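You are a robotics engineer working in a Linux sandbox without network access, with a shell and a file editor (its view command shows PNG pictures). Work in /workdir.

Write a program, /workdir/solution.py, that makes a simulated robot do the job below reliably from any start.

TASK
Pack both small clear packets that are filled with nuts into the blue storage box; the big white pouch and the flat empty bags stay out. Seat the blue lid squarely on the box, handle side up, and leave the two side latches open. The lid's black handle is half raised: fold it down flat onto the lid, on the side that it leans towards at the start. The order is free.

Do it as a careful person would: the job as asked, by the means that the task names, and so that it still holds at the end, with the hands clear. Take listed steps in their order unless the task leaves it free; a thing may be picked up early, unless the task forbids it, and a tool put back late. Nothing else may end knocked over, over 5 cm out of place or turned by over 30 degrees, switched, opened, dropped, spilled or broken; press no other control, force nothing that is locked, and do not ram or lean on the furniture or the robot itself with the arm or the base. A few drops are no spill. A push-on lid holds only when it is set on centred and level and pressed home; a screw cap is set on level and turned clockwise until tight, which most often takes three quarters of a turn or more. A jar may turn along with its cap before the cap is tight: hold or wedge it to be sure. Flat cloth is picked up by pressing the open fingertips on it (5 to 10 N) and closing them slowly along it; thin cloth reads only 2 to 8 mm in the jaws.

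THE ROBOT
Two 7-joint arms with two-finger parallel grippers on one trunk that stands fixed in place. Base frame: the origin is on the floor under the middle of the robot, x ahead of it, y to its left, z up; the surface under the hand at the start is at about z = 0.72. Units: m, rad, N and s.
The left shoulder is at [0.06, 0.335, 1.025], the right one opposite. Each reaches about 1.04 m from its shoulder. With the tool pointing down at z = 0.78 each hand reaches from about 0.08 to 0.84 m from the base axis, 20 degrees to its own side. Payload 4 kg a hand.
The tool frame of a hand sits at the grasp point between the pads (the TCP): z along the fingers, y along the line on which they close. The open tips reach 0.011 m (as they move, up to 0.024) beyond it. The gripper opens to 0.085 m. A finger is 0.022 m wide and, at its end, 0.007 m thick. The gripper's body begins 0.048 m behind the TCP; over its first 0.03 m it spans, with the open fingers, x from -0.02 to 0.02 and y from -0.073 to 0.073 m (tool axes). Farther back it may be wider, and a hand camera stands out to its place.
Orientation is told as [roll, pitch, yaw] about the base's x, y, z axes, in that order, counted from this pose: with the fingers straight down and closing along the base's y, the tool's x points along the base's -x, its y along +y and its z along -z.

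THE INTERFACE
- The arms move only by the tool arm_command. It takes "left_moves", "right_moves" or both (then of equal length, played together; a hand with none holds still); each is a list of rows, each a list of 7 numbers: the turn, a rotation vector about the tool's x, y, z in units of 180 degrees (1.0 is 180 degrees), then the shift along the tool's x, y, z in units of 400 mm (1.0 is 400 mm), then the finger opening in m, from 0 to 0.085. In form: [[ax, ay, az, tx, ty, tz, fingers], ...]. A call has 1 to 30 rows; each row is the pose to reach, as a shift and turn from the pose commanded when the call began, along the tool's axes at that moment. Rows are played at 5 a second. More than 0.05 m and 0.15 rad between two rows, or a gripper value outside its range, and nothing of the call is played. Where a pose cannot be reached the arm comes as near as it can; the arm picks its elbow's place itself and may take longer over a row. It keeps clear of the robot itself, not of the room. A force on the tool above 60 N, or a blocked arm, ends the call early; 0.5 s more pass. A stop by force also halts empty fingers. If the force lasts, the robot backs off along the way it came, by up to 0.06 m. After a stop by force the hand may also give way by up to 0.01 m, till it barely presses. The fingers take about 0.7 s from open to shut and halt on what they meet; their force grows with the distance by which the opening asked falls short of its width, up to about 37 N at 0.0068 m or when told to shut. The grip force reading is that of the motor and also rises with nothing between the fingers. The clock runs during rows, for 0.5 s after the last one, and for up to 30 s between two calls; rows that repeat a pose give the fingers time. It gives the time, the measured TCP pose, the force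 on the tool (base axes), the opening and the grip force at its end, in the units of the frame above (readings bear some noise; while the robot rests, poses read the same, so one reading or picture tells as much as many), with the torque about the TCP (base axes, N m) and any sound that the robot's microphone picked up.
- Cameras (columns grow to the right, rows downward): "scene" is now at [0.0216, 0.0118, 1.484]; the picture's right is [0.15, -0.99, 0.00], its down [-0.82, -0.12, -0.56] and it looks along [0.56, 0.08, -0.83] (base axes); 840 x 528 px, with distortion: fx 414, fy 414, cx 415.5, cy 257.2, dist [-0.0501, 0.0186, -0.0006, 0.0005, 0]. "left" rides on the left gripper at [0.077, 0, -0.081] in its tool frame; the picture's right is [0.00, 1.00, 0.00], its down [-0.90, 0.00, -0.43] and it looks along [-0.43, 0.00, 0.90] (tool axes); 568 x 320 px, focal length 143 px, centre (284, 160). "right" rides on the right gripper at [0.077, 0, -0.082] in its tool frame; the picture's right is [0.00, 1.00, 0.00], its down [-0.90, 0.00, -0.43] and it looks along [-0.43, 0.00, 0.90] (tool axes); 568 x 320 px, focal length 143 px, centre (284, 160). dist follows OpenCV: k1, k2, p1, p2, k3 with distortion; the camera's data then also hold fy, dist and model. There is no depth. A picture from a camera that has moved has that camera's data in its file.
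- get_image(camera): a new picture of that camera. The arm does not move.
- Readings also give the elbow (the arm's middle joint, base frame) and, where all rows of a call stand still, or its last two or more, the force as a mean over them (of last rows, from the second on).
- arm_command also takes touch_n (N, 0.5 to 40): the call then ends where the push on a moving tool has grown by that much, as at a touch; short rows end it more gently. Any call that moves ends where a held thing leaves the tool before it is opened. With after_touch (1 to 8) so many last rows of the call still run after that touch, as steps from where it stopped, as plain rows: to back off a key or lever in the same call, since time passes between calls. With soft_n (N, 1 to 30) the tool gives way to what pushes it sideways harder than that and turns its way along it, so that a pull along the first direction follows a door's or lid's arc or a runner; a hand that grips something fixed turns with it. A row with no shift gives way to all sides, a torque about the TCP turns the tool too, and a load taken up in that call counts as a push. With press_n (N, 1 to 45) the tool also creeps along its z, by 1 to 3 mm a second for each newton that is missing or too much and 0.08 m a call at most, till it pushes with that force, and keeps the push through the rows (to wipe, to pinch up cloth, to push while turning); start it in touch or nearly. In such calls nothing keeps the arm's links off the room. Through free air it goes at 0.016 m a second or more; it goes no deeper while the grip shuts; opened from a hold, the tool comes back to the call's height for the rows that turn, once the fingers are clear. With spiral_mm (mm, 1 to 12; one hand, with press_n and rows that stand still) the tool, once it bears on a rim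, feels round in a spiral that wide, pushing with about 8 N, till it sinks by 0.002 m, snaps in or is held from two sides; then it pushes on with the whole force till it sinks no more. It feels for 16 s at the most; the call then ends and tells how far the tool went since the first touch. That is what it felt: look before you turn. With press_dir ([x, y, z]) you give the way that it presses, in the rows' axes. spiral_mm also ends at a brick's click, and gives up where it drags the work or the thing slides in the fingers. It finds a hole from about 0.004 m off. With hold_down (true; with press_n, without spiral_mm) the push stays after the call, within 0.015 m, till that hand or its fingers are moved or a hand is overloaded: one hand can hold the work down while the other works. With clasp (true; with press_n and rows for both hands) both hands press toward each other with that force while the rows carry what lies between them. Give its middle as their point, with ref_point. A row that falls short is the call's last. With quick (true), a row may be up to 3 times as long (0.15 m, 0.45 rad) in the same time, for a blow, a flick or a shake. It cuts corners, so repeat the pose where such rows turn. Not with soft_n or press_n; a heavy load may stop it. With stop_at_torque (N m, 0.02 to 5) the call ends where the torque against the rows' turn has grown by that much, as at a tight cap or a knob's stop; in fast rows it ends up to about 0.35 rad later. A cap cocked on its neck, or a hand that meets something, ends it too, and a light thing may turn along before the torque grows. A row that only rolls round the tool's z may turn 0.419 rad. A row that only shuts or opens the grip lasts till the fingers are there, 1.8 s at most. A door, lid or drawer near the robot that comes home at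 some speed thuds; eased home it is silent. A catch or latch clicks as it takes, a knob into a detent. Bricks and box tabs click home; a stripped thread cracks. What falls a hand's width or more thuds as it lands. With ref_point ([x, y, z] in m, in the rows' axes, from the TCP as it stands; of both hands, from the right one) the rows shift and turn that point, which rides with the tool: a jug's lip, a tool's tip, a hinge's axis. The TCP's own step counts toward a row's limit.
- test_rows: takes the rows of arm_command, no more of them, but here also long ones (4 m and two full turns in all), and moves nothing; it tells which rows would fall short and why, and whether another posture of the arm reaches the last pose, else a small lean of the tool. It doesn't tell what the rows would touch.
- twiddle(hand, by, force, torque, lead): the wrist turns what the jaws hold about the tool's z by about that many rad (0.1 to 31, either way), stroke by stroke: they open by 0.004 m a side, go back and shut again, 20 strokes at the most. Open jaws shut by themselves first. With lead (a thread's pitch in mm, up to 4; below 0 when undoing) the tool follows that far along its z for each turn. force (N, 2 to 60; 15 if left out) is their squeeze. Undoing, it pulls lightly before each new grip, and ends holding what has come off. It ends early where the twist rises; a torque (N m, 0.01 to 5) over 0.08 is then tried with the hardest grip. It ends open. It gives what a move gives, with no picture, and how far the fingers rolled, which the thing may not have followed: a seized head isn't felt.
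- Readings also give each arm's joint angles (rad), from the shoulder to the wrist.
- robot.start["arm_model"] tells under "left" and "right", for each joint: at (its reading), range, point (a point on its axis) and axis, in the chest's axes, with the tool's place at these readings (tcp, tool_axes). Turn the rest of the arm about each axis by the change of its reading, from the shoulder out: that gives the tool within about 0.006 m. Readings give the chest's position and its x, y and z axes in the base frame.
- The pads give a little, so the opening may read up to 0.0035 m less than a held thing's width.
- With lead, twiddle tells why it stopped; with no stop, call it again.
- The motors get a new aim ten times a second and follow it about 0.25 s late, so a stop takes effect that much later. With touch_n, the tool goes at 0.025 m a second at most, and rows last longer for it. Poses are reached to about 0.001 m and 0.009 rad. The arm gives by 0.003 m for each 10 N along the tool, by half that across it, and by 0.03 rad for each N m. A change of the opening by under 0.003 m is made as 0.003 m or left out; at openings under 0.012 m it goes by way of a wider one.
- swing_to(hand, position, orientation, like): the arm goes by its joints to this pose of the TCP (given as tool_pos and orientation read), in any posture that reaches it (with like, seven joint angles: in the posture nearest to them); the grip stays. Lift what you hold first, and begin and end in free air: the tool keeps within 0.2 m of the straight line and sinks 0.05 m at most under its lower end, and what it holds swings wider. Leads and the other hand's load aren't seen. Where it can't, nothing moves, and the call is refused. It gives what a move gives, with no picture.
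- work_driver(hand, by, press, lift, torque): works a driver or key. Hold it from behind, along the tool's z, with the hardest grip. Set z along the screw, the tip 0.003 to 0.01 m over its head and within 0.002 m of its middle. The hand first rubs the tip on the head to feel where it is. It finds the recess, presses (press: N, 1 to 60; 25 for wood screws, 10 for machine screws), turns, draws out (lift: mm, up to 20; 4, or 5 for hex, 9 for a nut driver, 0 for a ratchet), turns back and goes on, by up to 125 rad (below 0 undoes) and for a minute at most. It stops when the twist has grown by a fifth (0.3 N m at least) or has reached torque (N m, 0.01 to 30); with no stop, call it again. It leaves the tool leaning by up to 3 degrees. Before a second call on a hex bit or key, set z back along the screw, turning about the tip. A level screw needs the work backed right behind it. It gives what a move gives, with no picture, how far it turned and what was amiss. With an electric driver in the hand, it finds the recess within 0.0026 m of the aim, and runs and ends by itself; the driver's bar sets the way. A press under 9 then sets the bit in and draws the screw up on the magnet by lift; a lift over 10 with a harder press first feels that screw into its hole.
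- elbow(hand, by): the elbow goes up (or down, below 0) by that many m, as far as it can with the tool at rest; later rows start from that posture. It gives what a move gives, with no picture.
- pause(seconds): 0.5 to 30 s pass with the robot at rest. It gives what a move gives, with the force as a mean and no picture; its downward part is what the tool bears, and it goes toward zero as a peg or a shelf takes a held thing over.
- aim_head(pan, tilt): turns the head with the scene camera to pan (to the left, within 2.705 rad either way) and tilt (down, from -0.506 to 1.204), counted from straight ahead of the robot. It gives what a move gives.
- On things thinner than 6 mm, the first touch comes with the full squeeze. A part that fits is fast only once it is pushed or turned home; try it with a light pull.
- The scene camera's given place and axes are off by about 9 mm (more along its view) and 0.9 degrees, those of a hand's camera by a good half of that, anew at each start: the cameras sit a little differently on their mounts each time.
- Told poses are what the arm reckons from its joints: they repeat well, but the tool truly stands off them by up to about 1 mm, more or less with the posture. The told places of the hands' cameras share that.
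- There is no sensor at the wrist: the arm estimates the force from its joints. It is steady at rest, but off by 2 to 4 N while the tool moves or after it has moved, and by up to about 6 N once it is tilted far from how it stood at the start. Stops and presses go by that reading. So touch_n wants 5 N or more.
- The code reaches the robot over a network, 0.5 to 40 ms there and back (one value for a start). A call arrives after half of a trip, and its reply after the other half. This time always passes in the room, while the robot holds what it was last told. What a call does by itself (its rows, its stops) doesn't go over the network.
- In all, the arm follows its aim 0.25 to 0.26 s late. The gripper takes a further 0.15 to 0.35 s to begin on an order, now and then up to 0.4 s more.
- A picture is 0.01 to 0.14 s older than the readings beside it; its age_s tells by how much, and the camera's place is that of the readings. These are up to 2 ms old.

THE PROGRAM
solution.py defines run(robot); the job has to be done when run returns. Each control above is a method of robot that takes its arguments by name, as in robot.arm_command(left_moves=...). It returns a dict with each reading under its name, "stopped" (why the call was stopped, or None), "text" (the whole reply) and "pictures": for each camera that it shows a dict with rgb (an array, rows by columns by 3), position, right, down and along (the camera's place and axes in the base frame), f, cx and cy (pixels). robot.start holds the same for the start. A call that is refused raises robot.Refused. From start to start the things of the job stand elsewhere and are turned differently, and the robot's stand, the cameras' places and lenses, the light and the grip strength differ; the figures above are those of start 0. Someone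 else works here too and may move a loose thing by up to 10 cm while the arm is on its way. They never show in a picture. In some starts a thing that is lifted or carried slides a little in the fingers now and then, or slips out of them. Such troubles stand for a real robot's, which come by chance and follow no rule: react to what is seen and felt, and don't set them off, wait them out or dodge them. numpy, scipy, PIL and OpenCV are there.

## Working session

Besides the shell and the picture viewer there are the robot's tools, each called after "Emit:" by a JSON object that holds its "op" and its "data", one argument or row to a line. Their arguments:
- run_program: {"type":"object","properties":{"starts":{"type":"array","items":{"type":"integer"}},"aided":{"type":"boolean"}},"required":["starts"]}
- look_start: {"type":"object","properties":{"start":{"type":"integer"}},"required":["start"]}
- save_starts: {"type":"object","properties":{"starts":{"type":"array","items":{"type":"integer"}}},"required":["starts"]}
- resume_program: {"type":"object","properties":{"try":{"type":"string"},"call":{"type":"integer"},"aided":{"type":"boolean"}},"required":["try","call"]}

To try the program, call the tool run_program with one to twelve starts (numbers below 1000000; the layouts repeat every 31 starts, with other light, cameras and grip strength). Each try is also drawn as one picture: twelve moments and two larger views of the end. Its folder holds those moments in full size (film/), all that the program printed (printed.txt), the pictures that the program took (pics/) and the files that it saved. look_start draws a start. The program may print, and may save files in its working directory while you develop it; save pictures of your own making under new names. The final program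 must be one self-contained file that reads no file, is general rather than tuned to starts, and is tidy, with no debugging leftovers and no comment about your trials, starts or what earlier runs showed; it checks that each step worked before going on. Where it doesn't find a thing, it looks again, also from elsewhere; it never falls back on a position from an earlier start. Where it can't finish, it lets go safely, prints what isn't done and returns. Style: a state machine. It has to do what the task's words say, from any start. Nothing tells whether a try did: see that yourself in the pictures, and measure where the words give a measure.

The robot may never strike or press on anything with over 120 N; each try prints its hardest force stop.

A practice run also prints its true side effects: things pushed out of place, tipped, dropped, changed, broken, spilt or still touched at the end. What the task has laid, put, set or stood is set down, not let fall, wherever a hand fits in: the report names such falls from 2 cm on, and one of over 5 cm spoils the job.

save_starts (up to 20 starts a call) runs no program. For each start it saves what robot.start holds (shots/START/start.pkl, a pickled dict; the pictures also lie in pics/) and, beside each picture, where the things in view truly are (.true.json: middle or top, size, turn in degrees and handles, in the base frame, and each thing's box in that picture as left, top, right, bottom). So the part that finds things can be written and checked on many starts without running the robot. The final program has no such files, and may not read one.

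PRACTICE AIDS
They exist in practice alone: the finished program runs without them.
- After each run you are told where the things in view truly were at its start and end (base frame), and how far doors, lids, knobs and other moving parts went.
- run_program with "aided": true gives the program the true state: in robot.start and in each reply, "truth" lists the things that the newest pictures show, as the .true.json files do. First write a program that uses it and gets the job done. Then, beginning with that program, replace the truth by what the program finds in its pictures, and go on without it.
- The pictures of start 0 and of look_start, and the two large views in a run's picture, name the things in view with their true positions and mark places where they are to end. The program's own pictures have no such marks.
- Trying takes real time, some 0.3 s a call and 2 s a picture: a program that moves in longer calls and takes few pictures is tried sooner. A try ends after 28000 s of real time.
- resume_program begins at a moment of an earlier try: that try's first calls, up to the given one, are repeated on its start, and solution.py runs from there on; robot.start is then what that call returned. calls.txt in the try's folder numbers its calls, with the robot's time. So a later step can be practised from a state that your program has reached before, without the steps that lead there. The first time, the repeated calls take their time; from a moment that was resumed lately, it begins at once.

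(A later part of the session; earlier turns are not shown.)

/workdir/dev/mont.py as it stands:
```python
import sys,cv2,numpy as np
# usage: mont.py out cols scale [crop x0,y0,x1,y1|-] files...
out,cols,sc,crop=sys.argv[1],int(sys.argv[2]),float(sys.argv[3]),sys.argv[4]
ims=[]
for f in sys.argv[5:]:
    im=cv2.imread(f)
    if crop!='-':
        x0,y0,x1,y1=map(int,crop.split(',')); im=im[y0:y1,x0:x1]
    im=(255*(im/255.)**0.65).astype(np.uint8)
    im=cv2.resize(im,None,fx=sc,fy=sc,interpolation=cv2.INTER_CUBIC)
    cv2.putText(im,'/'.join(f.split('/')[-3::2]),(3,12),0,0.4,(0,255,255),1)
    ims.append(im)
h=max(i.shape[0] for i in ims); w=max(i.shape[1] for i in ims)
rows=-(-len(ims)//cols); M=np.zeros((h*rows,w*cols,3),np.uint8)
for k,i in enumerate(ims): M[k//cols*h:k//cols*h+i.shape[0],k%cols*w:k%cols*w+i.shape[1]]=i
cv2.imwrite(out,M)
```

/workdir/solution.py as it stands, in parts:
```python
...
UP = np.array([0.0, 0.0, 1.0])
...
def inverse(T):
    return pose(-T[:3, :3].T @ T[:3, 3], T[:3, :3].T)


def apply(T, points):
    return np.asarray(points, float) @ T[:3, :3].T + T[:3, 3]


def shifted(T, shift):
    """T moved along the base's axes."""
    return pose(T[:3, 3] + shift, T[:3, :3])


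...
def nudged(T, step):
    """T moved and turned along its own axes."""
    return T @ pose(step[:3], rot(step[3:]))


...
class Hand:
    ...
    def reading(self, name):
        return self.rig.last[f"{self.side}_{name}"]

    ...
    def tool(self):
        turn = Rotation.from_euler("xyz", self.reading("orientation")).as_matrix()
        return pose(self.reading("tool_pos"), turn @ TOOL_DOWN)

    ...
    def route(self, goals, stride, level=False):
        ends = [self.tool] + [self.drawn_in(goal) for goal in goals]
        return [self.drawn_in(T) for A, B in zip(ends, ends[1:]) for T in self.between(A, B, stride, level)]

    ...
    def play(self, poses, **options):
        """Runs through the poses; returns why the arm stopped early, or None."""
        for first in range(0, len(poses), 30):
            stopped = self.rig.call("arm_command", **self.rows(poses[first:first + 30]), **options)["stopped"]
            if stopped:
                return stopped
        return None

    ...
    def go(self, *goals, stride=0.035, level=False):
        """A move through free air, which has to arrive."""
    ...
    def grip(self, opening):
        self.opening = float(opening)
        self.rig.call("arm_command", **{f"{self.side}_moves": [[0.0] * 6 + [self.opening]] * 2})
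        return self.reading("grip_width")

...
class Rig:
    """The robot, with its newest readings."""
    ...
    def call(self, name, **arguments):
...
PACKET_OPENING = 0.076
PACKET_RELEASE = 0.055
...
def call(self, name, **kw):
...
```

Emit:
{"op": "run_program", "data": {
  "starts": [20,30,5,26,13,7],
  "aided": true
}}

```text
start 20: the program ran to its end; ended at 242 s after 113 calls; force stops 0; side effects: none; picture: runs/028_start20/film.png
truly, at the start (base frame, m): nut packet middle [0.601, 0.089, 0.75], turned -90.0 degrees; storage box middle [0.84, 0.064, 0.78], turned 2.0 degrees; nut packet middle [0.276, 0.237, 0.73], turned -87.0 degrees; storage box lid middle [0.899, -0.242, 0.73], turned 124.0 degrees; storage box handle middle [0.886, -0.251, 0.759], turned to 54.8 degrees (shut 0.0, open 180.0)
truly, at the end (base frame, m): storage box middle [0.84, 0.064, 0.78], turned 2.0 degrees; storage box lid middle [0.84, 0.065, 0.843], turned -179.0 degrees; storage box handle middle [0.841, 0.038, 0.849], turned to -0.0 degrees (shut 0.0, open 180.0); flour scoop middle [0.55, -0.68, 0.736], turned -86.0 degrees; small zip bag middle [0.532, -0.418, 0.722]; kitchen scale tare button middle [0.624, -0.565, 0.739], slid to -0.0 (shut 0.0, open 0.002); small zip bag middle [0.53, -0.308, 0.722]; nut pouch middle [0.688, 0.482, 0.736]; small zip bag middle [0.522, 0.284, 0.722]; kitchen scale middle [0.71, -0.51, 0.729], turned -90.0 degrees
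truly, parts that move: storage box handle turns from 0 (shut) to 180 (open) degrees: 54.8 at the start, -0 to 54.8 on the way, -0 at the end; kitchen scale tare button slides from 0 (shut) to 2 (open) mm: -0 at the start, -0 to -0 on the way, -0 at the end; left box latch turns from 0 (shut) to 80 (open) degrees: 80 at the start, 80 to 80 on the way, 80 at the end; right box latch turns from 0 (shut) to 80 (open) degrees: 80 at the start, 80 to 80 on the way, 80 at the end
SWING #73 right [-1.45  0.56 -1.25  1.63  0.54  1.35  0.62] -> [-0.69  0.27 -0.03  1.66  0.01  1.21  1.15] None
calls 113 cpu 16

start 30: the program ran to its end; ended at 204 s after 95 calls; force stops 0; side effects: none; picture: runs/028_start30/film.png
truly, at the start (base frame, m): nut packet middle [0.601, 0.089, 0.75], turned -90.0 degrees; storage box middle [0.751, 0.089, 0.78], turned -90.0 degrees; nut packet middle [0.432, 0.284, 0.73], turned -173.0 degrees; storage box lid middle [0.902, -0.219, 0.73], turned 22.0 degrees; storage box handle middle [0.896, -0.205, 0.759], turned to 54.8 degrees (shut 0.0, open 180.0); small zip bag middle [0.53, -0.308, 0.722]; small zip bag middle [0.535, -0.198, 0.722]; small zip bag middle [0.532, -0.418, 0.722]; torn zip bag middle [0.625, -0.308, 0.722]; clear tub middle [0.601, 0.089, 0.747], turned -90.0 degrees; small zip bag middle [0.522, 0.284, 0.722]; left box latch middle [0.751, 0.222, 0.82], turned to 80.0 degrees (shut 0.0, open 80.0); spoon middle [0.646, 0.27, 0.769], turned 94.0 degrees; bowl middle [0.644, 0.303, 0.756], turned -90.0 degrees; right box latch middle [0.751, -0.045, 0.82], turned to 80.0 degrees (shut 0.0, open 80.0)
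truly, at the end (base frame, m): storage box middle [0.751, 0.089, 0.78], turned -90.0 degrees; storage box lid middle [0.753, 0.089, 0.843], turned 90.0 degrees; storage box handle middle [0.726, 0.089, 0.849], turned to -0.0 degrees (shut 0.0, open 180.0); flour scoop middle [0.55, -0.68, 0.736], turned -86.0 degrees; small zip bag middle [0.532, -0.418, 0.722]; kitchen scale tare button middle [0.624, -0.565, 0.739], slid to -0.0 (shut 0.0, open 0.002); small zip bag middle [0.53, -0.308, 0.722]; nut pouch middle [0.688, 0.482, 0.736]; kitchen scale middle [0.71, -0.51, 0.729], turned -90.0 degrees; small zip bag middle [0.522, 0.284, 0.722]
truly, parts that move: storage box handle turns from 0 (shut) to 180 (open) degrees: 54.8 at the start, -0 to 55.4 on the way, -0 at the end; left box latch turns from 0 (shut) to 80 (open) degrees: 80 at the start, 80 to 80 on the way, 80 at the end; right box latch turns from 0 (shut) to 80 (open) degrees: 80 at the start, 80 to 80 on the way, 80 at the end; kitchen scale tare button slides from 0 (shut) to 2 (open) mm: -0 at the start, -0 to -0 on the way, -0 at the end

calls 95 cpu 12

start 5: the program ran to its end; ended at 280 s after 117 calls; force stops 0; side effects: nut packet was dropped, not set down; nut packet was let fall 12 cm into its place; picture: runs/028_start5/film.png
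truly, at the start (base frame, m): nut packet middle [0.651, 0.189, 0.75], turned -90.0 degrees; storage box middle [0.971, 0.128, 0.78], turned 177.0 degrees; nut packet middle [0.425, 0.001, 0.73], turned 106.0 degrees; storage box lid middle [0.98, -0.153, 0.73], turned -9.0 degrees; storage box handle middle [0.983, -0.138, 0.759], turned to 54.8 degrees (shut 0.0, open 180.0); small zip bag middle [0.58, -0.208, 0.722]
truly, at the end (base frame, m): storage box middle [0.971, 0.128, 0.78], turned 177.0 degrees; storage box lid middle [0.971, 0.126, 0.843], turned -3.0 degrees; storage box handle middle [0.972, 0.154, 0.849], turned to -0.0 degrees (shut 0.0, open 180.0); flour scoop middle [0.6, -0.58, 0.736], turned -86.0 degrees; small zip bag middle [0.572, 0.384, 0.722]; kitchen scale tare button middle [0.674, -0.465, 0.739], slid to -0.0 (shut 0.0, open 0.002); small zip bag middle [0.582, -0.318, 0.722]; bowl middle [0.694, 0.403, 0.756], turned -90.0 degrees; spoon middle [0.696, 0.37, 0.769], turned 94.0 degrees
truly, parts that move: storage box handle turns from 0 (shut) to 180 (open) degrees: 54.8 at the start, -0 to 58.1 on the way, -0 at the end; kitchen scale tare button slides from 0 (shut) to 2 (open) mm: -0 at the start, -0 to -0 on the way, -0 at the end; right box latch turns from 0 (shut) to 80 (open) degrees: 80 at the start, 80 to 80 on the way, 80 at the end; left box latch turns from 0 (shut) to 80 (open) degrees: 80 at the start, 80 to 80 on the way, 80 at the end
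SWING #73 right [-1.38  1.13 -1.99  1.63  1.08  1.92  0.07] -> [-0.69  0.27 -0.04  1.66  0.01  1.21  1.14] None
SWING #117 left [-1.51  0.72 -1.52  1.64  0.73  1.48  0.42] -> [-0.71  0.27 -0.05  1.66  0.02  1.21  1.14] None
calls 117 cpu 20

start 26: the program ran to its end; ended at 247 s after 112 calls; force stops 0; side effects: none; picture: runs/028_start26/film.png
truly, at the start (base frame, m): nut packet middle [0.651, 0.089, 0.75], turned -90.0 degrees; storage box middle [0.854, 0.079, 0.78], turned -86.0 degrees; nut packet middle [0.453, 0.037, 0.73], turned -50.0 degrees; storage box lid middle [0.854, -0.252, 0.73], turned -115.0 degrees; storage box handle middle [0.868, -0.259, 0.759], turned to 54.8 degrees (shut 0.0, open 180.0); small zip bag middle [0.585, -0.198, 0.722]; small zip bag middle [0.58, -0.308, 0.722]
truly, at the end (base frame, m): storage box middle [0.854, 0.079, 0.78], turned -86.0 degrees; storage box lid middle [0.857, 0.079, 0.843], turned 94.0 degrees; storage box handle middle [0.829, 0.077, 0.849], turned to -0.0 degrees (shut 0.0, open 180.0); flour scoop middle [0.6, -0.68, 0.736], turned -86.0 degrees; small zip bag middle [0.582, -0.418, 0.722]; kitchen scale tare button middle [0.674, -0.565, 0.739], slid to -0.0 (shut 0.0, open 0.002); small zip bag middle [0.58, -0.308, 0.722]
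truly, parts that move: storage box handle turns from 0 (shut) to 180 (open) degrees: 54.8 at the start, -0 to 54.8 on the way, -0 at the end; kitchen scale tare button slides from 0 (shut) to 2 (open) mm: -0 at the start, -0 to -0 on the way, -0 at the end; left box latch turns from 0 (shut) to 80 (open) degrees: 80 at the start, 80 to 80 on the way, 80 at the end; right box latch turns from 0 (shut) to 80 (open) degrees: 80 at the start, 80 to 80 on the way, 80 at the end

calls 112 cpu 16

start 13: the program ran to its end; ended at 299 s after 139 calls; force stops 0; side effects: none; picture: runs/028_start13/film.png
truly, at the start (base frame, m): nut packet middle [0.601, 0.239, 0.75], turned -90.0 degrees; storage box middle [0.751, 0.239, 0.78], turned -90.0 degrees; nut packet middle [0.475, 0.142, 0.73], turned 6.0 degrees; storage box lid middle [0.929, -0.07, 0.73], turned 140.0 degrees; storage box handle middle [0.919, -0.082, 0.759], turned to 54.8 degrees (shut 0.0, open 180.0); small zip bag middle [0.53, -0.158, 0.722]; small zip bag middle [0.535, -0.048, 0.722]; small zip bag middle [0.532, -0.268, 0.722]; torn zip bag middle [0.625, -0.158, 0.722]; clear tub middle [0.601, 0.239, 0.747], turned -90.0 degrees; small zip bag middle [0.522, 0.434, 0.722]; left box latch middle [0.751, 0.372, 0.82], turned to 80.0 degrees (shut 0.0, open 80.0); spoon middle [0.646, 0.42, 0.769], turned 94.0 degrees; bowl middle [0.644, 0.453, 0.756], turned -90.0 degrees; right box latch middle [0.751, 0.105, 0.82], turned to 80.0 degrees (shut 0.0, open 80.0)
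truly, at the end (base frame, m): storage box middle [0.751, 0.239, 0.78], turned -90.0 degrees; storage box lid middle [0.752, 0.238, 0.843], turned 90.0 degrees; storage box handle middle [0.725, 0.239, 0.849], turned to -0.0 degrees (shut 0.0, open 180.0); flour scoop middle [0.55, -0.53, 0.736], turned -86.0 degrees; small zip bag middle [0.522, 0.434, 0.722]; bowl middle [0.644, 0.453, 0.756], turned -90.0 degrees; spoon middle [0.646, 0.42, 0.769], turned 94.0 degrees; kitchen scale tare button middle [0.624, -0.415, 0.739], slid to -0.0 (shut 0.0, open 0.002); nut pouch middle [0.688, 0.632, 0.736]; small zip bag middle [0.532, -0.268, 0.722]
truly, parts that move: storage box handle turns from 0 (shut) to 180 (open) degrees: 54.8 at the start, -0 to 54.8 on the way, -0 at the end; left box latch turns from 0 (shut) to 80 (open) degrees: 80 at the start, 80 to 80 on the way, 80 at the end; right box latch turns from 0 (shut) to 80 (open) degrees: 80 at the start, 80 to 80 on the way, 80 at the end; kitchen scale tare button slides from 0 (shut) to 2 (open) mm: -0 at the start, -0 to -0 on the way, -0 at the end
CHECK_BOX: no packet is to be seen in the box
SWING #96 right [ 0.12  0.41  1.13  1.69 -0.38  1.29  1.57] -> [-0.68  0.27 -0.02  1.66  0.    1.21  1.15] None
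calls 139 cpu 18

start 7: the program ran to its end; ended at 244 s after 113 calls; force stops 0; side effects: none; picture: runs/028_start7/film.png
truly, at the start (base frame, m): nut packet middle [0.601, 0.089, 0.75], turned -90.0 degrees; storage box middle [0.751, 0.089, 0.78], turned -90.0 degrees; nut packet middle [0.291, -0.14, 0.73], turned -77.0 degrees; storage box lid middle [0.923, -0.237, 0.73], turned 150.0 degrees; storage box handle middle [0.915, -0.251, 0.759], turned to 54.8 degrees (shut 0.0, open 180.0); small zip bag middle [0.535, -0.198, 0.722]; small zip bag middle [0.53, -0.308, 0.722]
truly, at the end (base frame, m): storage box middle [0.751, 0.089, 0.78], turned -90.0 degrees; storage box lid middle [0.752, 0.089, 0.843], turned 90.0 degrees; storage box handle middle [0.725, 0.089, 0.849], turned to -0.0 degrees (shut 0.0, open 180.0); flour scoop middle [0.55, -0.68, 0.736], turned -86.0 degrees; small zip bag middle [0.532, -0.418, 0.722]; kitchen scale tare button middle [0.624, -0.565, 0.739], slid to -0.0 (shut 0.0, open 0.002); small zip bag middle [0.53, -0.308, 0.722]; nut pouch middle [0.688, 0.482, 0.736]; kitchen scale middle [0.71, -0.51, 0.729], turned -90.0 degrees; small zip bag middle [0.522, 0.284, 0.722]
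truly, parts that move: storage box handle turns from 0 (shut) to 180 (open) degrees: 54.8 at the start, -0 to 54.8 on the way, -0 at the end; kitchen scale tare button slides from 0 (shut) to 2 (open) mm: -0 at the start, -0 to -0 on the way, -0 at the end; left box latch turns from 0 (shut) to 80 (open) degrees: 80 at the start, 80 to 80 on the way, 80 at the end; right box latch turns from 0 (shut) to 80 (open) degrees: 80 at the start, 80 to 80 on the way, 80 at the end

calls 113 cpu 15
```

```bash
cd /workdir; grep -v " sup " runs/028_start5/log.txt | sed -n '/PICK_PACKET/,/PICK_LID/p' | cut -c1-190; echo; grep -v " sup \|JOINTS" runs/028_start13/log.txt | grep "^#\|nuts\|release\|CHECK" | cut -c1-150 | head -24; ls runs/028_start5/pics/*.png | xargs -n1 basename | head -16 | tr '\n' ' '; ls runs/028_start13/pics/*.png | xargs -n1 basename | head -20 | tr '\n' ' '
```

```text
#10 t=29 PICK_PACKET handle 55/54.8 [[0.651, 0.189, 0.75], [0.425, 0.001, 0.73]]
   #10 find_tub ('(0.648 0.190 0.7200 y90.0 t0.0)', 0.69)
   #12 find_packets [('(0.640 0.188 0.7450 y0.0 t0.0)', 0.72)]
   #16 left (0.672 0.188 0.7388 y0.2 t0.2) F=[1.4 0.7 2.2] w=0.0764 g=0.3 stop=in row 15 (left hand): TOUCH; the commanded pose now lies on the row's line, as far along as the tool got
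   #18 left (0.672 0.189 0.7518 y-0.3 t0.2) F=[1.4 1.  0. ] w=0.0046 g=15.0 stop=
   #19 left (0.672 0.188 0.7913 y-0.3 t0.1) F=[0.3 1.  0.7] w=0.0046 g=14.6 stop=
   #20 left (0.672 0.189 0.9498 y-0.3 t0.1) F=[ 0.7  1.1 -0.1] w=0.0046 g=14.8 stop=
   release fall 0.040 (1.022 0.114 0.8112 y-12.9 t60.0) held [-0.032  0.     0.017]
#20 t=65 PACK_PACKET handle 55/54.8 [[0.652, 0.188, 0.934], [0.425, 0.001, 0.73]]
   #21 left (0.886 0.155 0.9296 y-29.2 t32.2) F=[2.4 1.  0.5] w=0.0046 g=14.8 stop=
   #23 left (1.022 0.114 0.9225 y-13.1 t60.1) F=[ 2.4 -0.4  0.4] w=0.0046 g=14.7 stop=
   #24 left (1.022 0.114 0.8099 y-12.2 t60.2) F=[2.2 0.6 0.6] w=0.0046 g=14.6 stop=
#27 t=82 CHECK_BOX handle 55/54.8 [[1.031, 0.084, 0.738], [0.425, 0.001, 0.73]]
   #29 nuts_in_box 0.044
#29 t=84 SURVEY handle 55/54.8 [[1.031, 0.084, 0.738], [0.425, 0.001, 0.73]]
   #31 find_packets [('(0.416 0.002 0.7400 y15.0 t0.0)', 0.98), ('(1.038 0.090 0.7400 y150.0 t0.0)', 0.53)]
#31 t=89 PICK_PACKET handle 56/54.8 [[1.031, 0.084, 0.738], [0.425, 0.001, 0.73]]
   #31 find_tub ('(0.648 0.190 0.7200 y90.0 t0.0)', 0.74)
   #33 find_packets [('(0.424 0.004 0.7300 y22.5 t0.0)', 0.86)]
   #36 left (0.454 0.015 0.7349 y22.5 t0.3) F=[ 0.8 -0.1  2.7] w=0.0764 g=0.5 stop=in row 15 (left hand): TOUCH; the commanded pose now lies on the row's line, as far along as the tool got
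   #38 left (0.454 0.016 0.7479 y22.6 t0.2) F=[0.3 0.8 1.1] w=0.0042 g=16.2 stop=
   #39 left (0.453 0.016 0.7873 y22.6 t0.2) F=[ 1.  -0.2  0.2] w=0.0042 g=16.2 stop=
   #40 left (0.454 0.017 0.9503 y22.6 t0.2) F=[ 0.9  0.3 -0.9] w=0.0042 g=16.3 stop=
   release fall 0.028 (1.022 0.114 0.8111 y-12.9 t60.0) held [-0.032 -0.     0.017]
#40 t=117 PACK_PACKET handle 56/54.8 [[1.031, 0.084, 0.738], [0.425, 0.005, 0.929]]
   #41 left (0.886 0.155 0.9282 y-29.5 t32.4) F=[1.7 1.5 0.9] w=0.0042 g=16.8 stop=
   #43 left (1.022 0.114 0.9198 y-13.4 t60.1) F=[ 3.3  0.5 -0.4] w=0.0042 g=16.5 stop=
   #44 left (1.022 0.114 0.8117 y-12.5 t60.1) F=[ 2.  -0.2  0.1] w=0.0034 g=16.3 stop=
#47 t=133 CHECK_BOX handle 56/54.8 [[1.031, 0.084, 0.738], [1.049, 0.135, 0.899]]
   #49 nuts_in_box 0.063
#49 t=135 SURVEY handle 56/54.8 [[1.031, 0.085, 0.737], [1.041, 0.152, 0.755]]
   #51 find_packets [('(1.010 0.106 0.7400 y135.0 t0.0)', 0.6)]
#51 t=140 PICK_LID handle 56/54.8 [[1.031, 0.085, 0.737], [1.041, 0.152, 0.755]]

#1 t=1 SURVEY handle None/54.8 [[0.601, 0.239, 0.75], [0.475, 0.142, 0.73]]
#4 t=12 MEASURE_BOX handle 56/54.8 [[0.601, 0.239, 0.75], [0.475, 0.142, 0.73]]
#8 t=22 SURVEY handle 56/54.8 [[0.601, 0.239, 0.75], [0.475, 0.142, 0.73]]
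#10 t=26 PICK_PACKET handle 56/54.8 [[0.601, 0.239, 0.75], [0.475, 0.142, 0.73]]
   release fall 0.000 (0.745 0.244 0.7550 y-52.9 t0.0) held [-0.0068  0.      0.02  ]
#20 t=57 PACK_PACKET handle 56/54.8 [[0.602, 0.238, 0.937], [0.475, 0.142, 0.73]]
#28 t=77 CHECK_BOX handle 56/54.8 [[0.716, 0.239, 0.938], [0.475, 0.142, 0.73]]
   #30 nuts_in_box 0.0
CHECK_BOX: no packet is to be seen in the box
#30 t=79 RECOVER handle 56/54.8 [[0.699, 0.221, 0.956], [0.475, 0.142, 0.73]]
#30 t=79 SURVEY handle 56/54.8 [[0.699, 0.221, 0.956], [0.475, 0.142, 0.73]]
#32 t=83 PICK_PACKET handle 56/54.8 [[0.353, 0.552, 1.006], [0.475, 0.142, 0.73]]
   release fall 0.000 (0.745 0.245 0.7520 y-52.9 t0.0) held [-0.0056  0.      0.017 ]
#41 t=109 PACK_PACKET handle 56/54.8 [[0.415, 0.464, 0.735], [0.472, 0.143, 0.933]]
#49 t=128 CHECK_BOX handle 56/54.8 [[0.415, 0.464, 0.735], [0.736, 0.252, 0.736]]
   #51 nuts_in_box 0.03
#51 t=130 SURVEY handle 56/54.8 [[0.415, 0.464, 0.735], [0.736, 0.252, 0.736]]
#53 t=134 PICK_PACKET handle 56/54.8 [[0.415, 0.464, 0.735], [0.736, 0.252, 0.736]]
   release fall 0.000 (0.754 0.239 0.7648 y-7.9 t10.0) held [-0.006  0.     0.017]
#62 t=156 PACK_PACKET handle 56/54.8 [[0.41, 0.461, 0.938], [0.736, 0.252, 0.736]]
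#70 t=173 CHECK_BOX handle 56/54.8 [[0.766, 0.24, 0.746], [0.731, 0.248, 0.733]]
   #72 nuts_in_box 0.094
#72 t=176 SURVEY handle 56/54.8 [[0.766, 0.24, 0.746], [0.731, 0.248, 0.733]]
#74 t=179 PICK_LID handle 56/54.8 [[0.766, 0.24, 0.746], [0.731, 0.248, 0.733]]
000_left.png 000_right.png 000_scene.png 006_scene.png 009_left.png 011_left.png 014_scene.png 017_left.png 031_left.png 040_left.png 043_scene.png 046_left.png 058_left.png 067_left.png 069_scene.png 072_right.png 000_left.png 000_right.png 000_scene.png 006_scene.png 009_left.png 011_left.png 014_scene.png 017_left.png 031_left.png 041_left.png 044_scene.png 047_left.png 059_left.png 069_left.png 071_scene.png 073_left.png 084_left.png 094_left.png 097_scene.png 099_right.png xargs: basename: terminated by signal 13
xargs: basename: terminated by signal 13
```

```bash
cd /workdir; python dev/mont.py /tmp/m.png 2 1.4 - runs/028_start13/pics/031_left.png runs/028_start13/pics/041_left.png runs/028_start5/pics/058_left.png runs/028_start5/pics/067_left.png; grep -v " sup \|JOINTS" runs/028_start13/log.txt | sed -n '/^#10 /,/^#32 /p' | cut -c1-150; sed -n 22,30p runs/028_start13/calls.txt
```

```text
#10 t=26 PICK_PACKET handle 56/54.8 [[0.601, 0.239, 0.75], [0.475, 0.142, 0.73]]
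   #10 find_tub ('(0.598 0.240 0.7200 y90.0 t0.0)', 0.76)
   #12 find_packets [('(0.600 0.240 0.7450 y0.0 t0.0)', 0.78)]
   #16 left (0.592 0.239 0.7397 y-179.9 t10.1) F=[-0.2  0.4  3.4] w=0.0765 g=0.2 stop=in row 15 (left hand): TOUCH; the commanded pose now lies on the
   #18 left (0.589 0.240 0.7523 y180.0 t10.1) F=[1.7 1.7 0.5] w=0.0058 g=13.2 stop=
   #19 left (0.589 0.241 0.7922 y-179.9 t10.1) F=[ 1.4 -0.3 -1. ] w=0.0058 g=12.8 stop=
   #20 left (0.589 0.240 0.9499 y-179.9 t10.1) F=[ 1.5  1.1 -1.2] w=0.0058 g=12.7 stop=
   release fall 0.000 (0.745 0.244 0.7550 y-52.9 t0.0) held [-0.0068  0.      0.02  ]
#20 t=57 PACK_PACKET handle 56/54.8 [[0.602, 0.238, 0.937], [0.475, 0.142, 0.73]]
   #21 left (0.724 0.251 0.9593 y-22.3 t0.0) F=[-0.4  1.6 -1.6] w=0.0051 g=12.8 stop=
   #23 left (0.745 0.244 0.9196 y-52.7 t0.0) F=[ 1.5  1.  -1.1] w=0.0051 g=13.1 stop=
   #24 left (0.745 0.244 0.7704 y-53.2 t0.0) F=[ 0.2 -1.  -0.4] w=0.0051 g=12.4 stop=
   #25 left (0.745 0.244 0.7556 y-52.7 t0.0) F=[-0.1  2.6  2.8] w=0.0051 g=12.3 stop=
#28 t=77 CHECK_BOX handle 56/54.8 [[0.716, 0.239, 0.938], [0.475, 0.142, 0.73]]
   #30 nuts_in_box 0.0
CHECK_BOX: no packet is to be seen in the box
#30 t=79 RECOVER handle 56/54.8 [[0.699, 0.221, 0.956], [0.475, 0.142, 0.73]]
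#30 t=79 SURVEY handle 56/54.8 [[0.699, 0.221, 0.956], [0.475, 0.142, 0.73]]
   #32 find_packets [('(0.468 0.142 0.7400 y97.5 t0.0)', 0.98)]
#32 t=83 PICK_PACKET handle 56/54.8 [[0.353, 0.552, 1.006], [0.475, 0.142, 0.73]]
22 62.5 s get_image
23 64.7 s arm_command
24 71.2 s arm_command
25 72.3 s arm_command
26 73.8 s arm_command
27 75.5 s arm_command
28 77.4 s arm_command
29 79.3 s arm_command
30 79.3 s get_image
```

View /tmp/m.png

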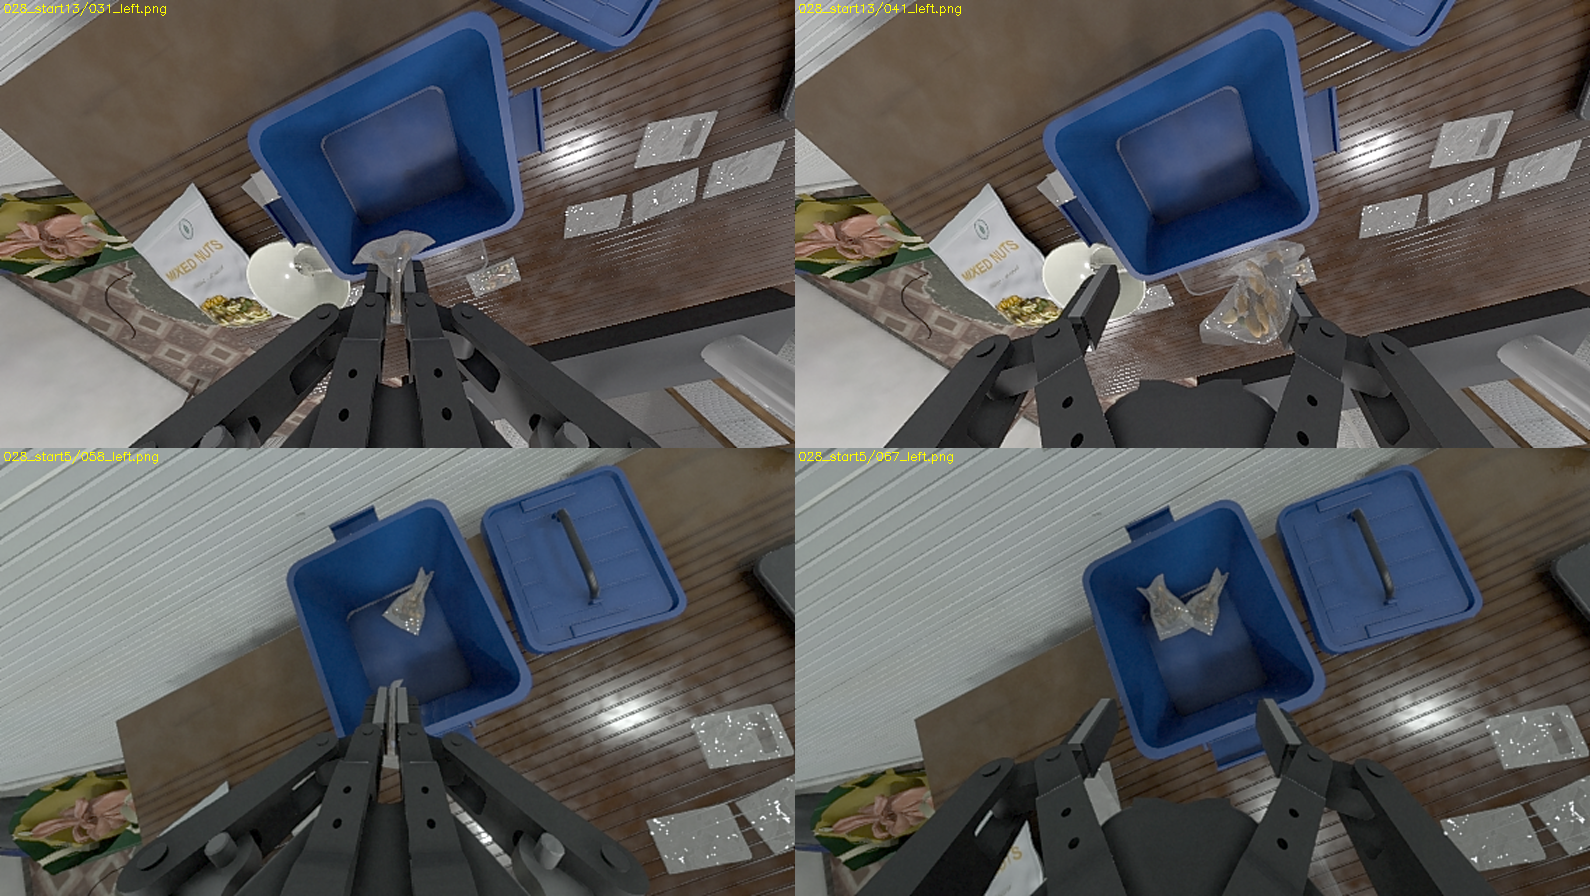

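```bash
cd /workdir; python - <<'EOF'
import glob,re
n=0
for f in sorted(glob.glob('runs/0*/log.txt')):
    L=open(f).read().splitlines()
    for i,l in enumerate(L):
        m=re.match(r'#\d+ t=\d+ CHECK_BOX handle \S+ (.*)',l)
        if m:
            n+=1
            t=eval(m[1])
            if any(p[2]>0.775 for p in t): print(f,l[:120])
print(n)
EOF
grep -h "release fall" runs/02[18]*/log.txt | awk '{print $3,$8,$9,$10,$11,$12}' | sort | uniq -c | sort -rn | head -20; grep -l "let fall" -r runs/*/ 2>/dev/null | head
```

```text
runs/028_start13/log.txt #28 t=77 CHECK_BOX handle 56/54.8 [[0.716, 0.239, 0.938], [0.475, 0.142, 0.73]]
runs/028_start5/log.txt #47 t=133 CHECK_BOX handle 56/54.8 [[1.031, 0.084, 0.738], [1.049, 0.135, 0.899]]
91
      8 0.008 t25.0) held [-0.006 0. 0.017]
      7 0.000 t10.0) held [-0.006 0. 0.017]
      4 0.000 t0.0) held [-0.0068 0. 0.02
      2 0.008 t20.0) held [-0.0065 0. 0.0185]
      2 0.004 t20.0) held [-0.006 0. 0.017]
      2 0.000 t5.0) held [-0.0068 0. 0.02
      1 0.040 t60.0) held [-0.032 0. 0.017]
      1 0.028 t60.0) held [-0.032 -0. 0.017]
      1 0.020 t45.0) held [-0.0254 0. 0.0157]
      1 0.016 t35.0) held [-0.032 0. 0.017]
      1 0.012 t30.0) held [-0.032 0. 0.017]
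      1 0.012 t30.0) held [-0.006 0. 0.017]
      1 0.012 t30.0) held [-0.006 -0. 0.017]
      1 0.008 t35.0) held [-0.005 0. 0.0179]
      1 0.000 t5.0) held [-0.0124 0.0008 0.019
      1 0.000 t5.0) held [-0.0065 0. 0.0185]
      1 0.000 t10.0) held [-0.006 -0. 0.017]
      1 0.000 t0.0) held [-0.0056 0. 0.017
```

```bash
cd /workdir; python dev/mont.py /tmp/m.png 2 5 230,140,400,270 runs/028_start13/pics/031_left.png runs/028_start13/pics/041_left.png; ls runs/028_start13/film runs/028_start5/film; ls runs/028_start13
```

```text
runs/028_start13/film:
00_0s.png
01_18s.png
02_39s.png
03_62s.png
04_83s.png
05_112s.png
06_143s.png
07_179s.png
08_208s.png
09_232s.png
10_264s.png
11_299s.png

runs/028_start5/film:
00_0s.png
01_19s.png
02_40s.png
03_68s.png
04_89s.png
05_113s.png
06_140s.png
07_166s.png
08_199s.png
09_226s.png
10_236s.png
11_280s.png
calls.txt
film
film.png
log.txt
pics
printed.txt
solution.py
```

View /tmp/m.png

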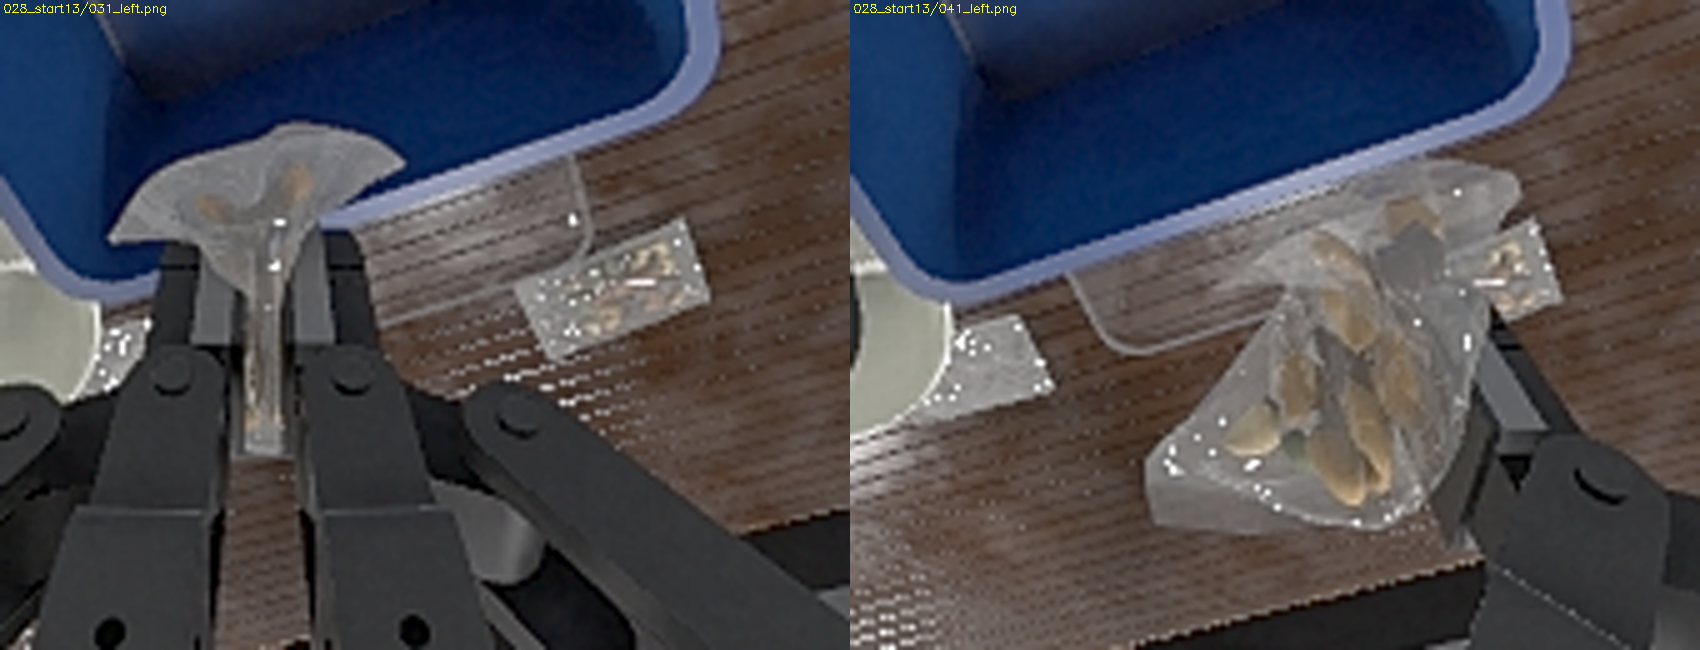

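```bash
cd /workdir; sed -n 43,48p runs/028_start5/calls.txt; cat > dev/x_cling.py <<'EOF'

def run(robot):
    robot.start.setdefault('pictures', {})
    for c in ('scene', 'left', 'right'):
        if c not in robot.start['pictures']: robot.start['pictures'][c] = robot.get_image(camera=c)['pictures'][c]
    rig = Rig(robot); hand = rig.hands[0]; hand.opening = 0.0; R = hand.tool
    def look(tag):
        r = robot.get_image(camera='left'); t = r['truth']; t = t['things'] if isinstance(t, dict) else t
        print(tag, 'z%.3f' % hand.tool[2, 3], [x['centre'] for x in t if x['name'] == 'nut packet' and x['centre'][0] > 0.68])
    look('start')
    hand.grip(PACKET_RELEASE); look('open')
    rig.call('pause', seconds=2); look('wait')
    hand.go(shifted(R, 0.03 * UP), stride=0.01); look('lift')
    rig.call('pause', seconds=2); look('wait')
    up = hand.tool
    hand.play([shifted(up, d * UP) for d in (0.012, -0.012) * 3 + (0,)]); look('shake')
    hand.grip(0.07); look('wide')
    hand.grip(PACKET_RELEASE); look('narrow')
    hand.play([nudged(up, [0, 0, 0, 0, 0, a]) for a in (0.3, 0, -0.3, 0, 0.3, 0, -0.3, 0)]); look('twist')
    hand.go(shifted(R, 0.06 * UP), stride=0.01); look('lift')
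    hand.go(shifted(R, 0.12 * UP), stride=0.01); look('lift')
EOF
cat src/[0-9]*.py dev/x_cling.py > solution.py
```

```text
43 123.2 s arm_command
44 128.1 s arm_command
45 129.6 s arm_command
46 131.3 s arm_command
47 133.0 s arm_command
48 135.1 s arm_command
```

Emit:
{"op": "resume_program", "data": {
  "try": "028_start13",
  "call": 25,
  "aided": true
}}

```text
start 13: the program ran to its end; ended at 91 s after 24 calls; force stops 0; side effects: nut packet was let fall 2 cm into its place; picture: runs/029_start13/film.png
truly, at the start (base frame, m): nut packet middle [0.601, 0.239, 0.75], turned -90.0 degrees; storage box middle [0.751, 0.239, 0.78], turned -90.0 degrees; nut packet middle [0.475, 0.142, 0.73], turned 6.0 degrees; storage box lid middle [0.929, -0.07, 0.73], turned 140.0 degrees; storage box handle middle [0.919, -0.082, 0.759], turned to 54.8 degrees (shut 0.0, open 180.0); small zip bag middle [0.53, -0.158, 0.722]; small zip bag middle [0.535, -0.048, 0.722]; small zip bag middle [0.532, -0.268, 0.722]; torn zip bag middle [0.625, -0.158, 0.722]; clear tub middle [0.601, 0.239, 0.747], turned -90.0 degrees; small zip bag middle [0.522, 0.434, 0.722]; left box latch middle [0.751, 0.372, 0.82], turned to 80.0 degrees (shut 0.0, open 80.0); spoon middle [0.646, 0.42, 0.769], turned 94.0 degrees; bowl middle [0.644, 0.453, 0.756], turned -90.0 degrees; right box latch middle [0.751, 0.105, 0.82], turned to 80.0 degrees (shut 0.0, open 80.0)
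truly, at the end (base frame, m): nut packet middle [0.728, 0.234, 0.74]; storage box middle [0.751, 0.239, 0.78], turned -90.0 degrees; nut packet middle [0.475, 0.142, 0.73], turned 6.0 degrees; storage box lid middle [0.929, -0.07, 0.73], turned 140.0 degrees; storage box handle middle [0.919, -0.082, 0.759], turned to 54.8 degrees (shut 0.0, open 180.0); left box latch middle [0.751, 0.372, 0.82], turned to 80.0 degrees (shut 0.0, open 80.0); right box latch middle [0.751, 0.105, 0.82], turned to 80.0 degrees (shut 0.0, open 80.0); clear tub middle [0.602, 0.24, 0.747], turned -90.0 degrees; small zip bag middle [0.774, 0.432, 0.722]; small zip bag middle [0.775, 0.442, 0.725]; spoon middle [0.646, 0.42, 0.769], turned 94.0 degrees; bowl middle [0.644, 0.453, 0.756], turned -90.0 degrees; small zip bag middle [0.522, 0.434, 0.722]; flour scoop middle [0.55, -0.53, 0.736], turned -86.0 degrees; small zip bag middle [0.535, -0.048, 0.722]; kitchen scale tare button middle [0.624, -0.415, 0.739], slid to -0.0 (shut 0.0, open 0.002)
truly, parts that move: storage box handle turns from 0 (shut) to 180 (open) degrees: 54.8 at the start, 54.8 to 54.8 on the way, 54.8 at the end; left box latch turns from 0 (shut) to 80 (open) degrees: 80 at the start, 80 to 80 on the way, 80 at the end; right box latch turns from 0 (shut) to 80 (open) degrees: 80 at the start, 80 to 80 on the way, 80 at the end; kitchen scale tare button slides from 0 (shut) to 2 (open) mm: -0 at the start, -0 to -0 on the way, -0 at the end
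start z0.755 [[0.739, 0.253, 0.74]]
open z0.756 [[0.721, 0.239, 0.743]]
wait z0.756 [[0.721, 0.239, 0.742]]
lift z0.785 [[0.722, 0.238, 0.77]]
wait z0.785 [[0.722, 0.238, 0.769]]
shake z0.785 [[0.722, 0.237, 0.767]]
wide z0.785 [[0.716, 0.233, 0.772]]
narrow z0.785 [[0.722, 0.237, 0.768]]
twist z0.785 [[0.728, 0.234, 0.74]]
lift z0.816 [[0.728, 0.234, 0.74]]
lift z0.876 [[0.728, 0.234, 0.74]]
```

Emit:
{"op": "resume_program", "data": {
  "try": "028_start5",
  "call": 44,
  "aided": true
}}

```text
start 5: the program ran to its end; ended at 148 s after 24 calls; force stops 0; side effects: nut packet was let fall 3 cm into its place; picture: runs/030_start5/film.png
truly, at the start (base frame, m): nut packet middle [0.651, 0.189, 0.75], turned -90.0 degrees; storage box middle [0.971, 0.128, 0.78], turned 177.0 degrees; nut packet middle [0.425, 0.001, 0.73], turned 106.0 degrees; storage box lid middle [0.98, -0.153, 0.73], turned -9.0 degrees; storage box handle middle [0.983, -0.138, 0.759], turned to 54.8 degrees (shut 0.0, open 180.0); small zip bag middle [0.58, -0.208, 0.722]
truly, at the end (base frame, m): nut packet middle [1.031, 0.084, 0.738]; storage box middle [0.971, 0.128, 0.78], turned 177.0 degrees; nut packet middle [1.05, 0.147, 0.763]; storage box lid middle [0.98, -0.153, 0.73], turned -9.0 degrees; storage box handle middle [0.983, -0.138, 0.759], turned to 54.8 degrees (shut 0.0, open 180.0); left box latch middle [1.104, 0.121, 0.82], turned to 80.0 degrees (shut 0.0, open 80.0); right box latch middle [0.838, 0.135, 0.82], turned to 80.0 degrees (shut 0.0, open 80.0); flour scoop middle [0.6, -0.58, 0.736], turned -86.0 degrees; small zip bag middle [0.824, 0.382, 0.722]; kitchen scale tare button middle [0.674, -0.465, 0.739], slid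 to -0.0 (shut 0.0, open 0.002); clear tub middle [0.65, 0.189, 0.747], turned -90.0 degrees; small zip bag middle [0.582, -0.318, 0.722]
truly, parts that move: storage box handle turns from 0 (shut) to 180 (open) degrees: 54.8 at the start, 54.8 to 54.8 on the way, 54.8 at the end; kitchen scale tare button slides from 0 (shut) to 2 (open) mm: -0 at the start, -0 to -0 on the way, -0 at the end; right box latch turns from 0 (shut) to 80 (open) degrees: 80 at the start, 80 to 80 on the way, 80 at the end; left box latch turns from 0 (shut) to 80 (open) degrees: 80 at the start, 80 to 80 on the way, 80 at the end
start z0.812 [[1.031, 0.084, 0.738], [1.023, 0.113, 0.774]]
open z0.811 [[1.031, 0.084, 0.738], [1.032, 0.127, 0.766]]
wait z0.812 [[1.031, 0.084, 0.738], [1.032, 0.127, 0.766]]
lift z0.842 [[1.031, 0.084, 0.738], [1.049, 0.149, 0.763]]
wait z0.842 [[1.031, 0.084, 0.738], [1.05, 0.147, 0.764]]
shake z0.854 [[1.031, 0.084, 0.738], [1.05, 0.147, 0.763]]
wide z0.842 [[1.031, 0.084, 0.738], [1.05, 0.147, 0.763]]
narrow z0.842 [[1.031, 0.084, 0.738], [1.05, 0.147, 0.763]]
twist z0.842 [[1.031, 0.084, 0.738], [1.05, 0.147, 0.763]]
lift z0.872 [[1.031, 0.084, 0.738], [1.05, 0.147, 0.763]]
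lift z0.932 [[1.031, 0.084, 0.738], [1.05, 0.147, 0.763]]
```

```bash
cd /workdir; ls runs/029_start13/pics/*_left.png | xargs -n1 basename | tr '\n' ' '; A=($(ls runs/029_start13/pics/*_left.png)); B=($(ls runs/030_start5/pics/*_left.png)); n=${#A[@]}; m=${#B[@]}; python dev/mont.py /tmp/m.png 4 2.4 200,110,370,270 ${A[n-11]} ${A[n-10]} ${A[n-8]} ${A[n-3]} ${B[m-11]} ${B[m-10]} ${B[m-8]} ${B[m-3]}
```

```text
038_left.png 040_left.png 042_left.png 044_left.png 047_left.png 049_left.png 051_left.png 054_left.png 056_left.png 058_left.png 061_left.png 063_left.png 
```

View /tmp/m.png

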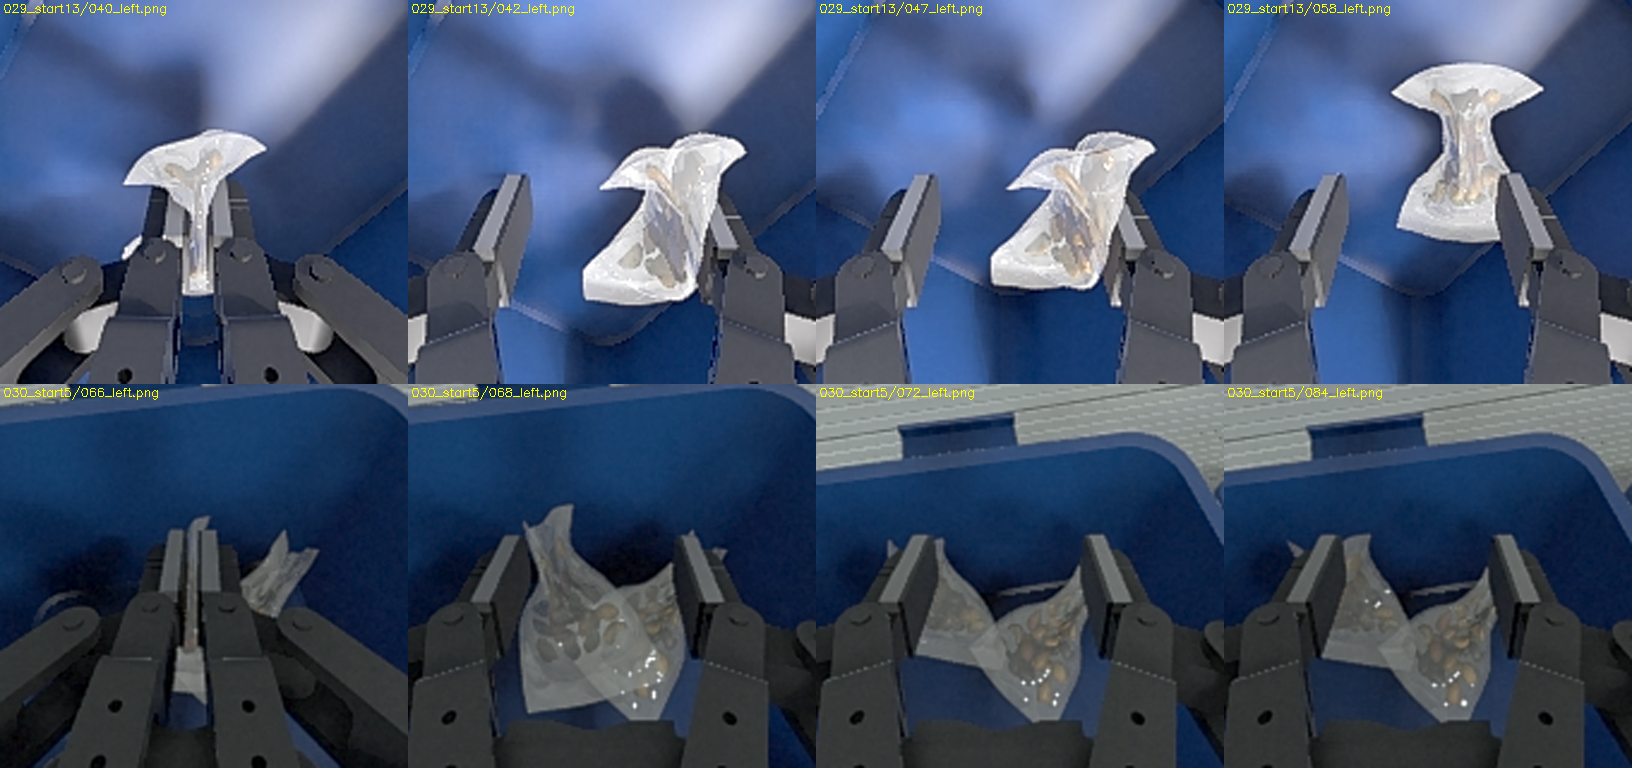

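```bash
cd /workdir; cat > dev/x_soft.py <<'EOF'

def run(robot):
    robot.start.setdefault('pictures', {})
    for c in ('scene', 'left', 'right'):
        if c not in robot.start['pictures']: robot.start['pictures'][c] = robot.get_image(camera=c)['pictures'][c]
    rig = Rig(robot); hand = rig.hands[0]; hand.opening = PACKET_OPENING; R = hand.tool
    def look(tag):
        r = robot.get_image(camera='left'); t = r['truth']; t = t['things'] if isinstance(t, dict) else t
        near = [np.round(apply(inverse(hand.tool), x['centre']), 3).tolist() for x in t if x['name'] == 'nut packet' and np.linalg.norm(x['centre'][:2] - R[:2, 3]) < 0.08]
        return '%s w%.4f g%.1f %s' % (tag, hand.reading('grip_width'), hand.reading('grasp_force'), near)
    for w in (0.05, 0.04, 0.03, 0.022, 0.015, 0.01):
        hand.grip(w); a = look('%.3f' % w)
        s = hand.play(hand.route([shifted(R, 0.02 * UP)], 0.01)); b = look('up')
        hand.play(hand.route([R], 0.01))
        print(a, b, s)
    hand.grip(0.055); print(look('open'))
    hand.go(shifted(R, 0.06 * UP)); print(look('left'))
    for w in (0.04, 0.03, 0.022, 0.015, 0.01): hand.grip(w); print(w, hand.reading('grip_width'), hand.reading('grasp_force'), end='; ')
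EOF
cat src/[0-9]*.py dev/x_soft.py > solution.py; sed -n 36,38p runs/028_start5/calls.txt
```

```text
36 105.7 s arm_command
37 106.8 s arm_command
38 112.5 s arm_command
```

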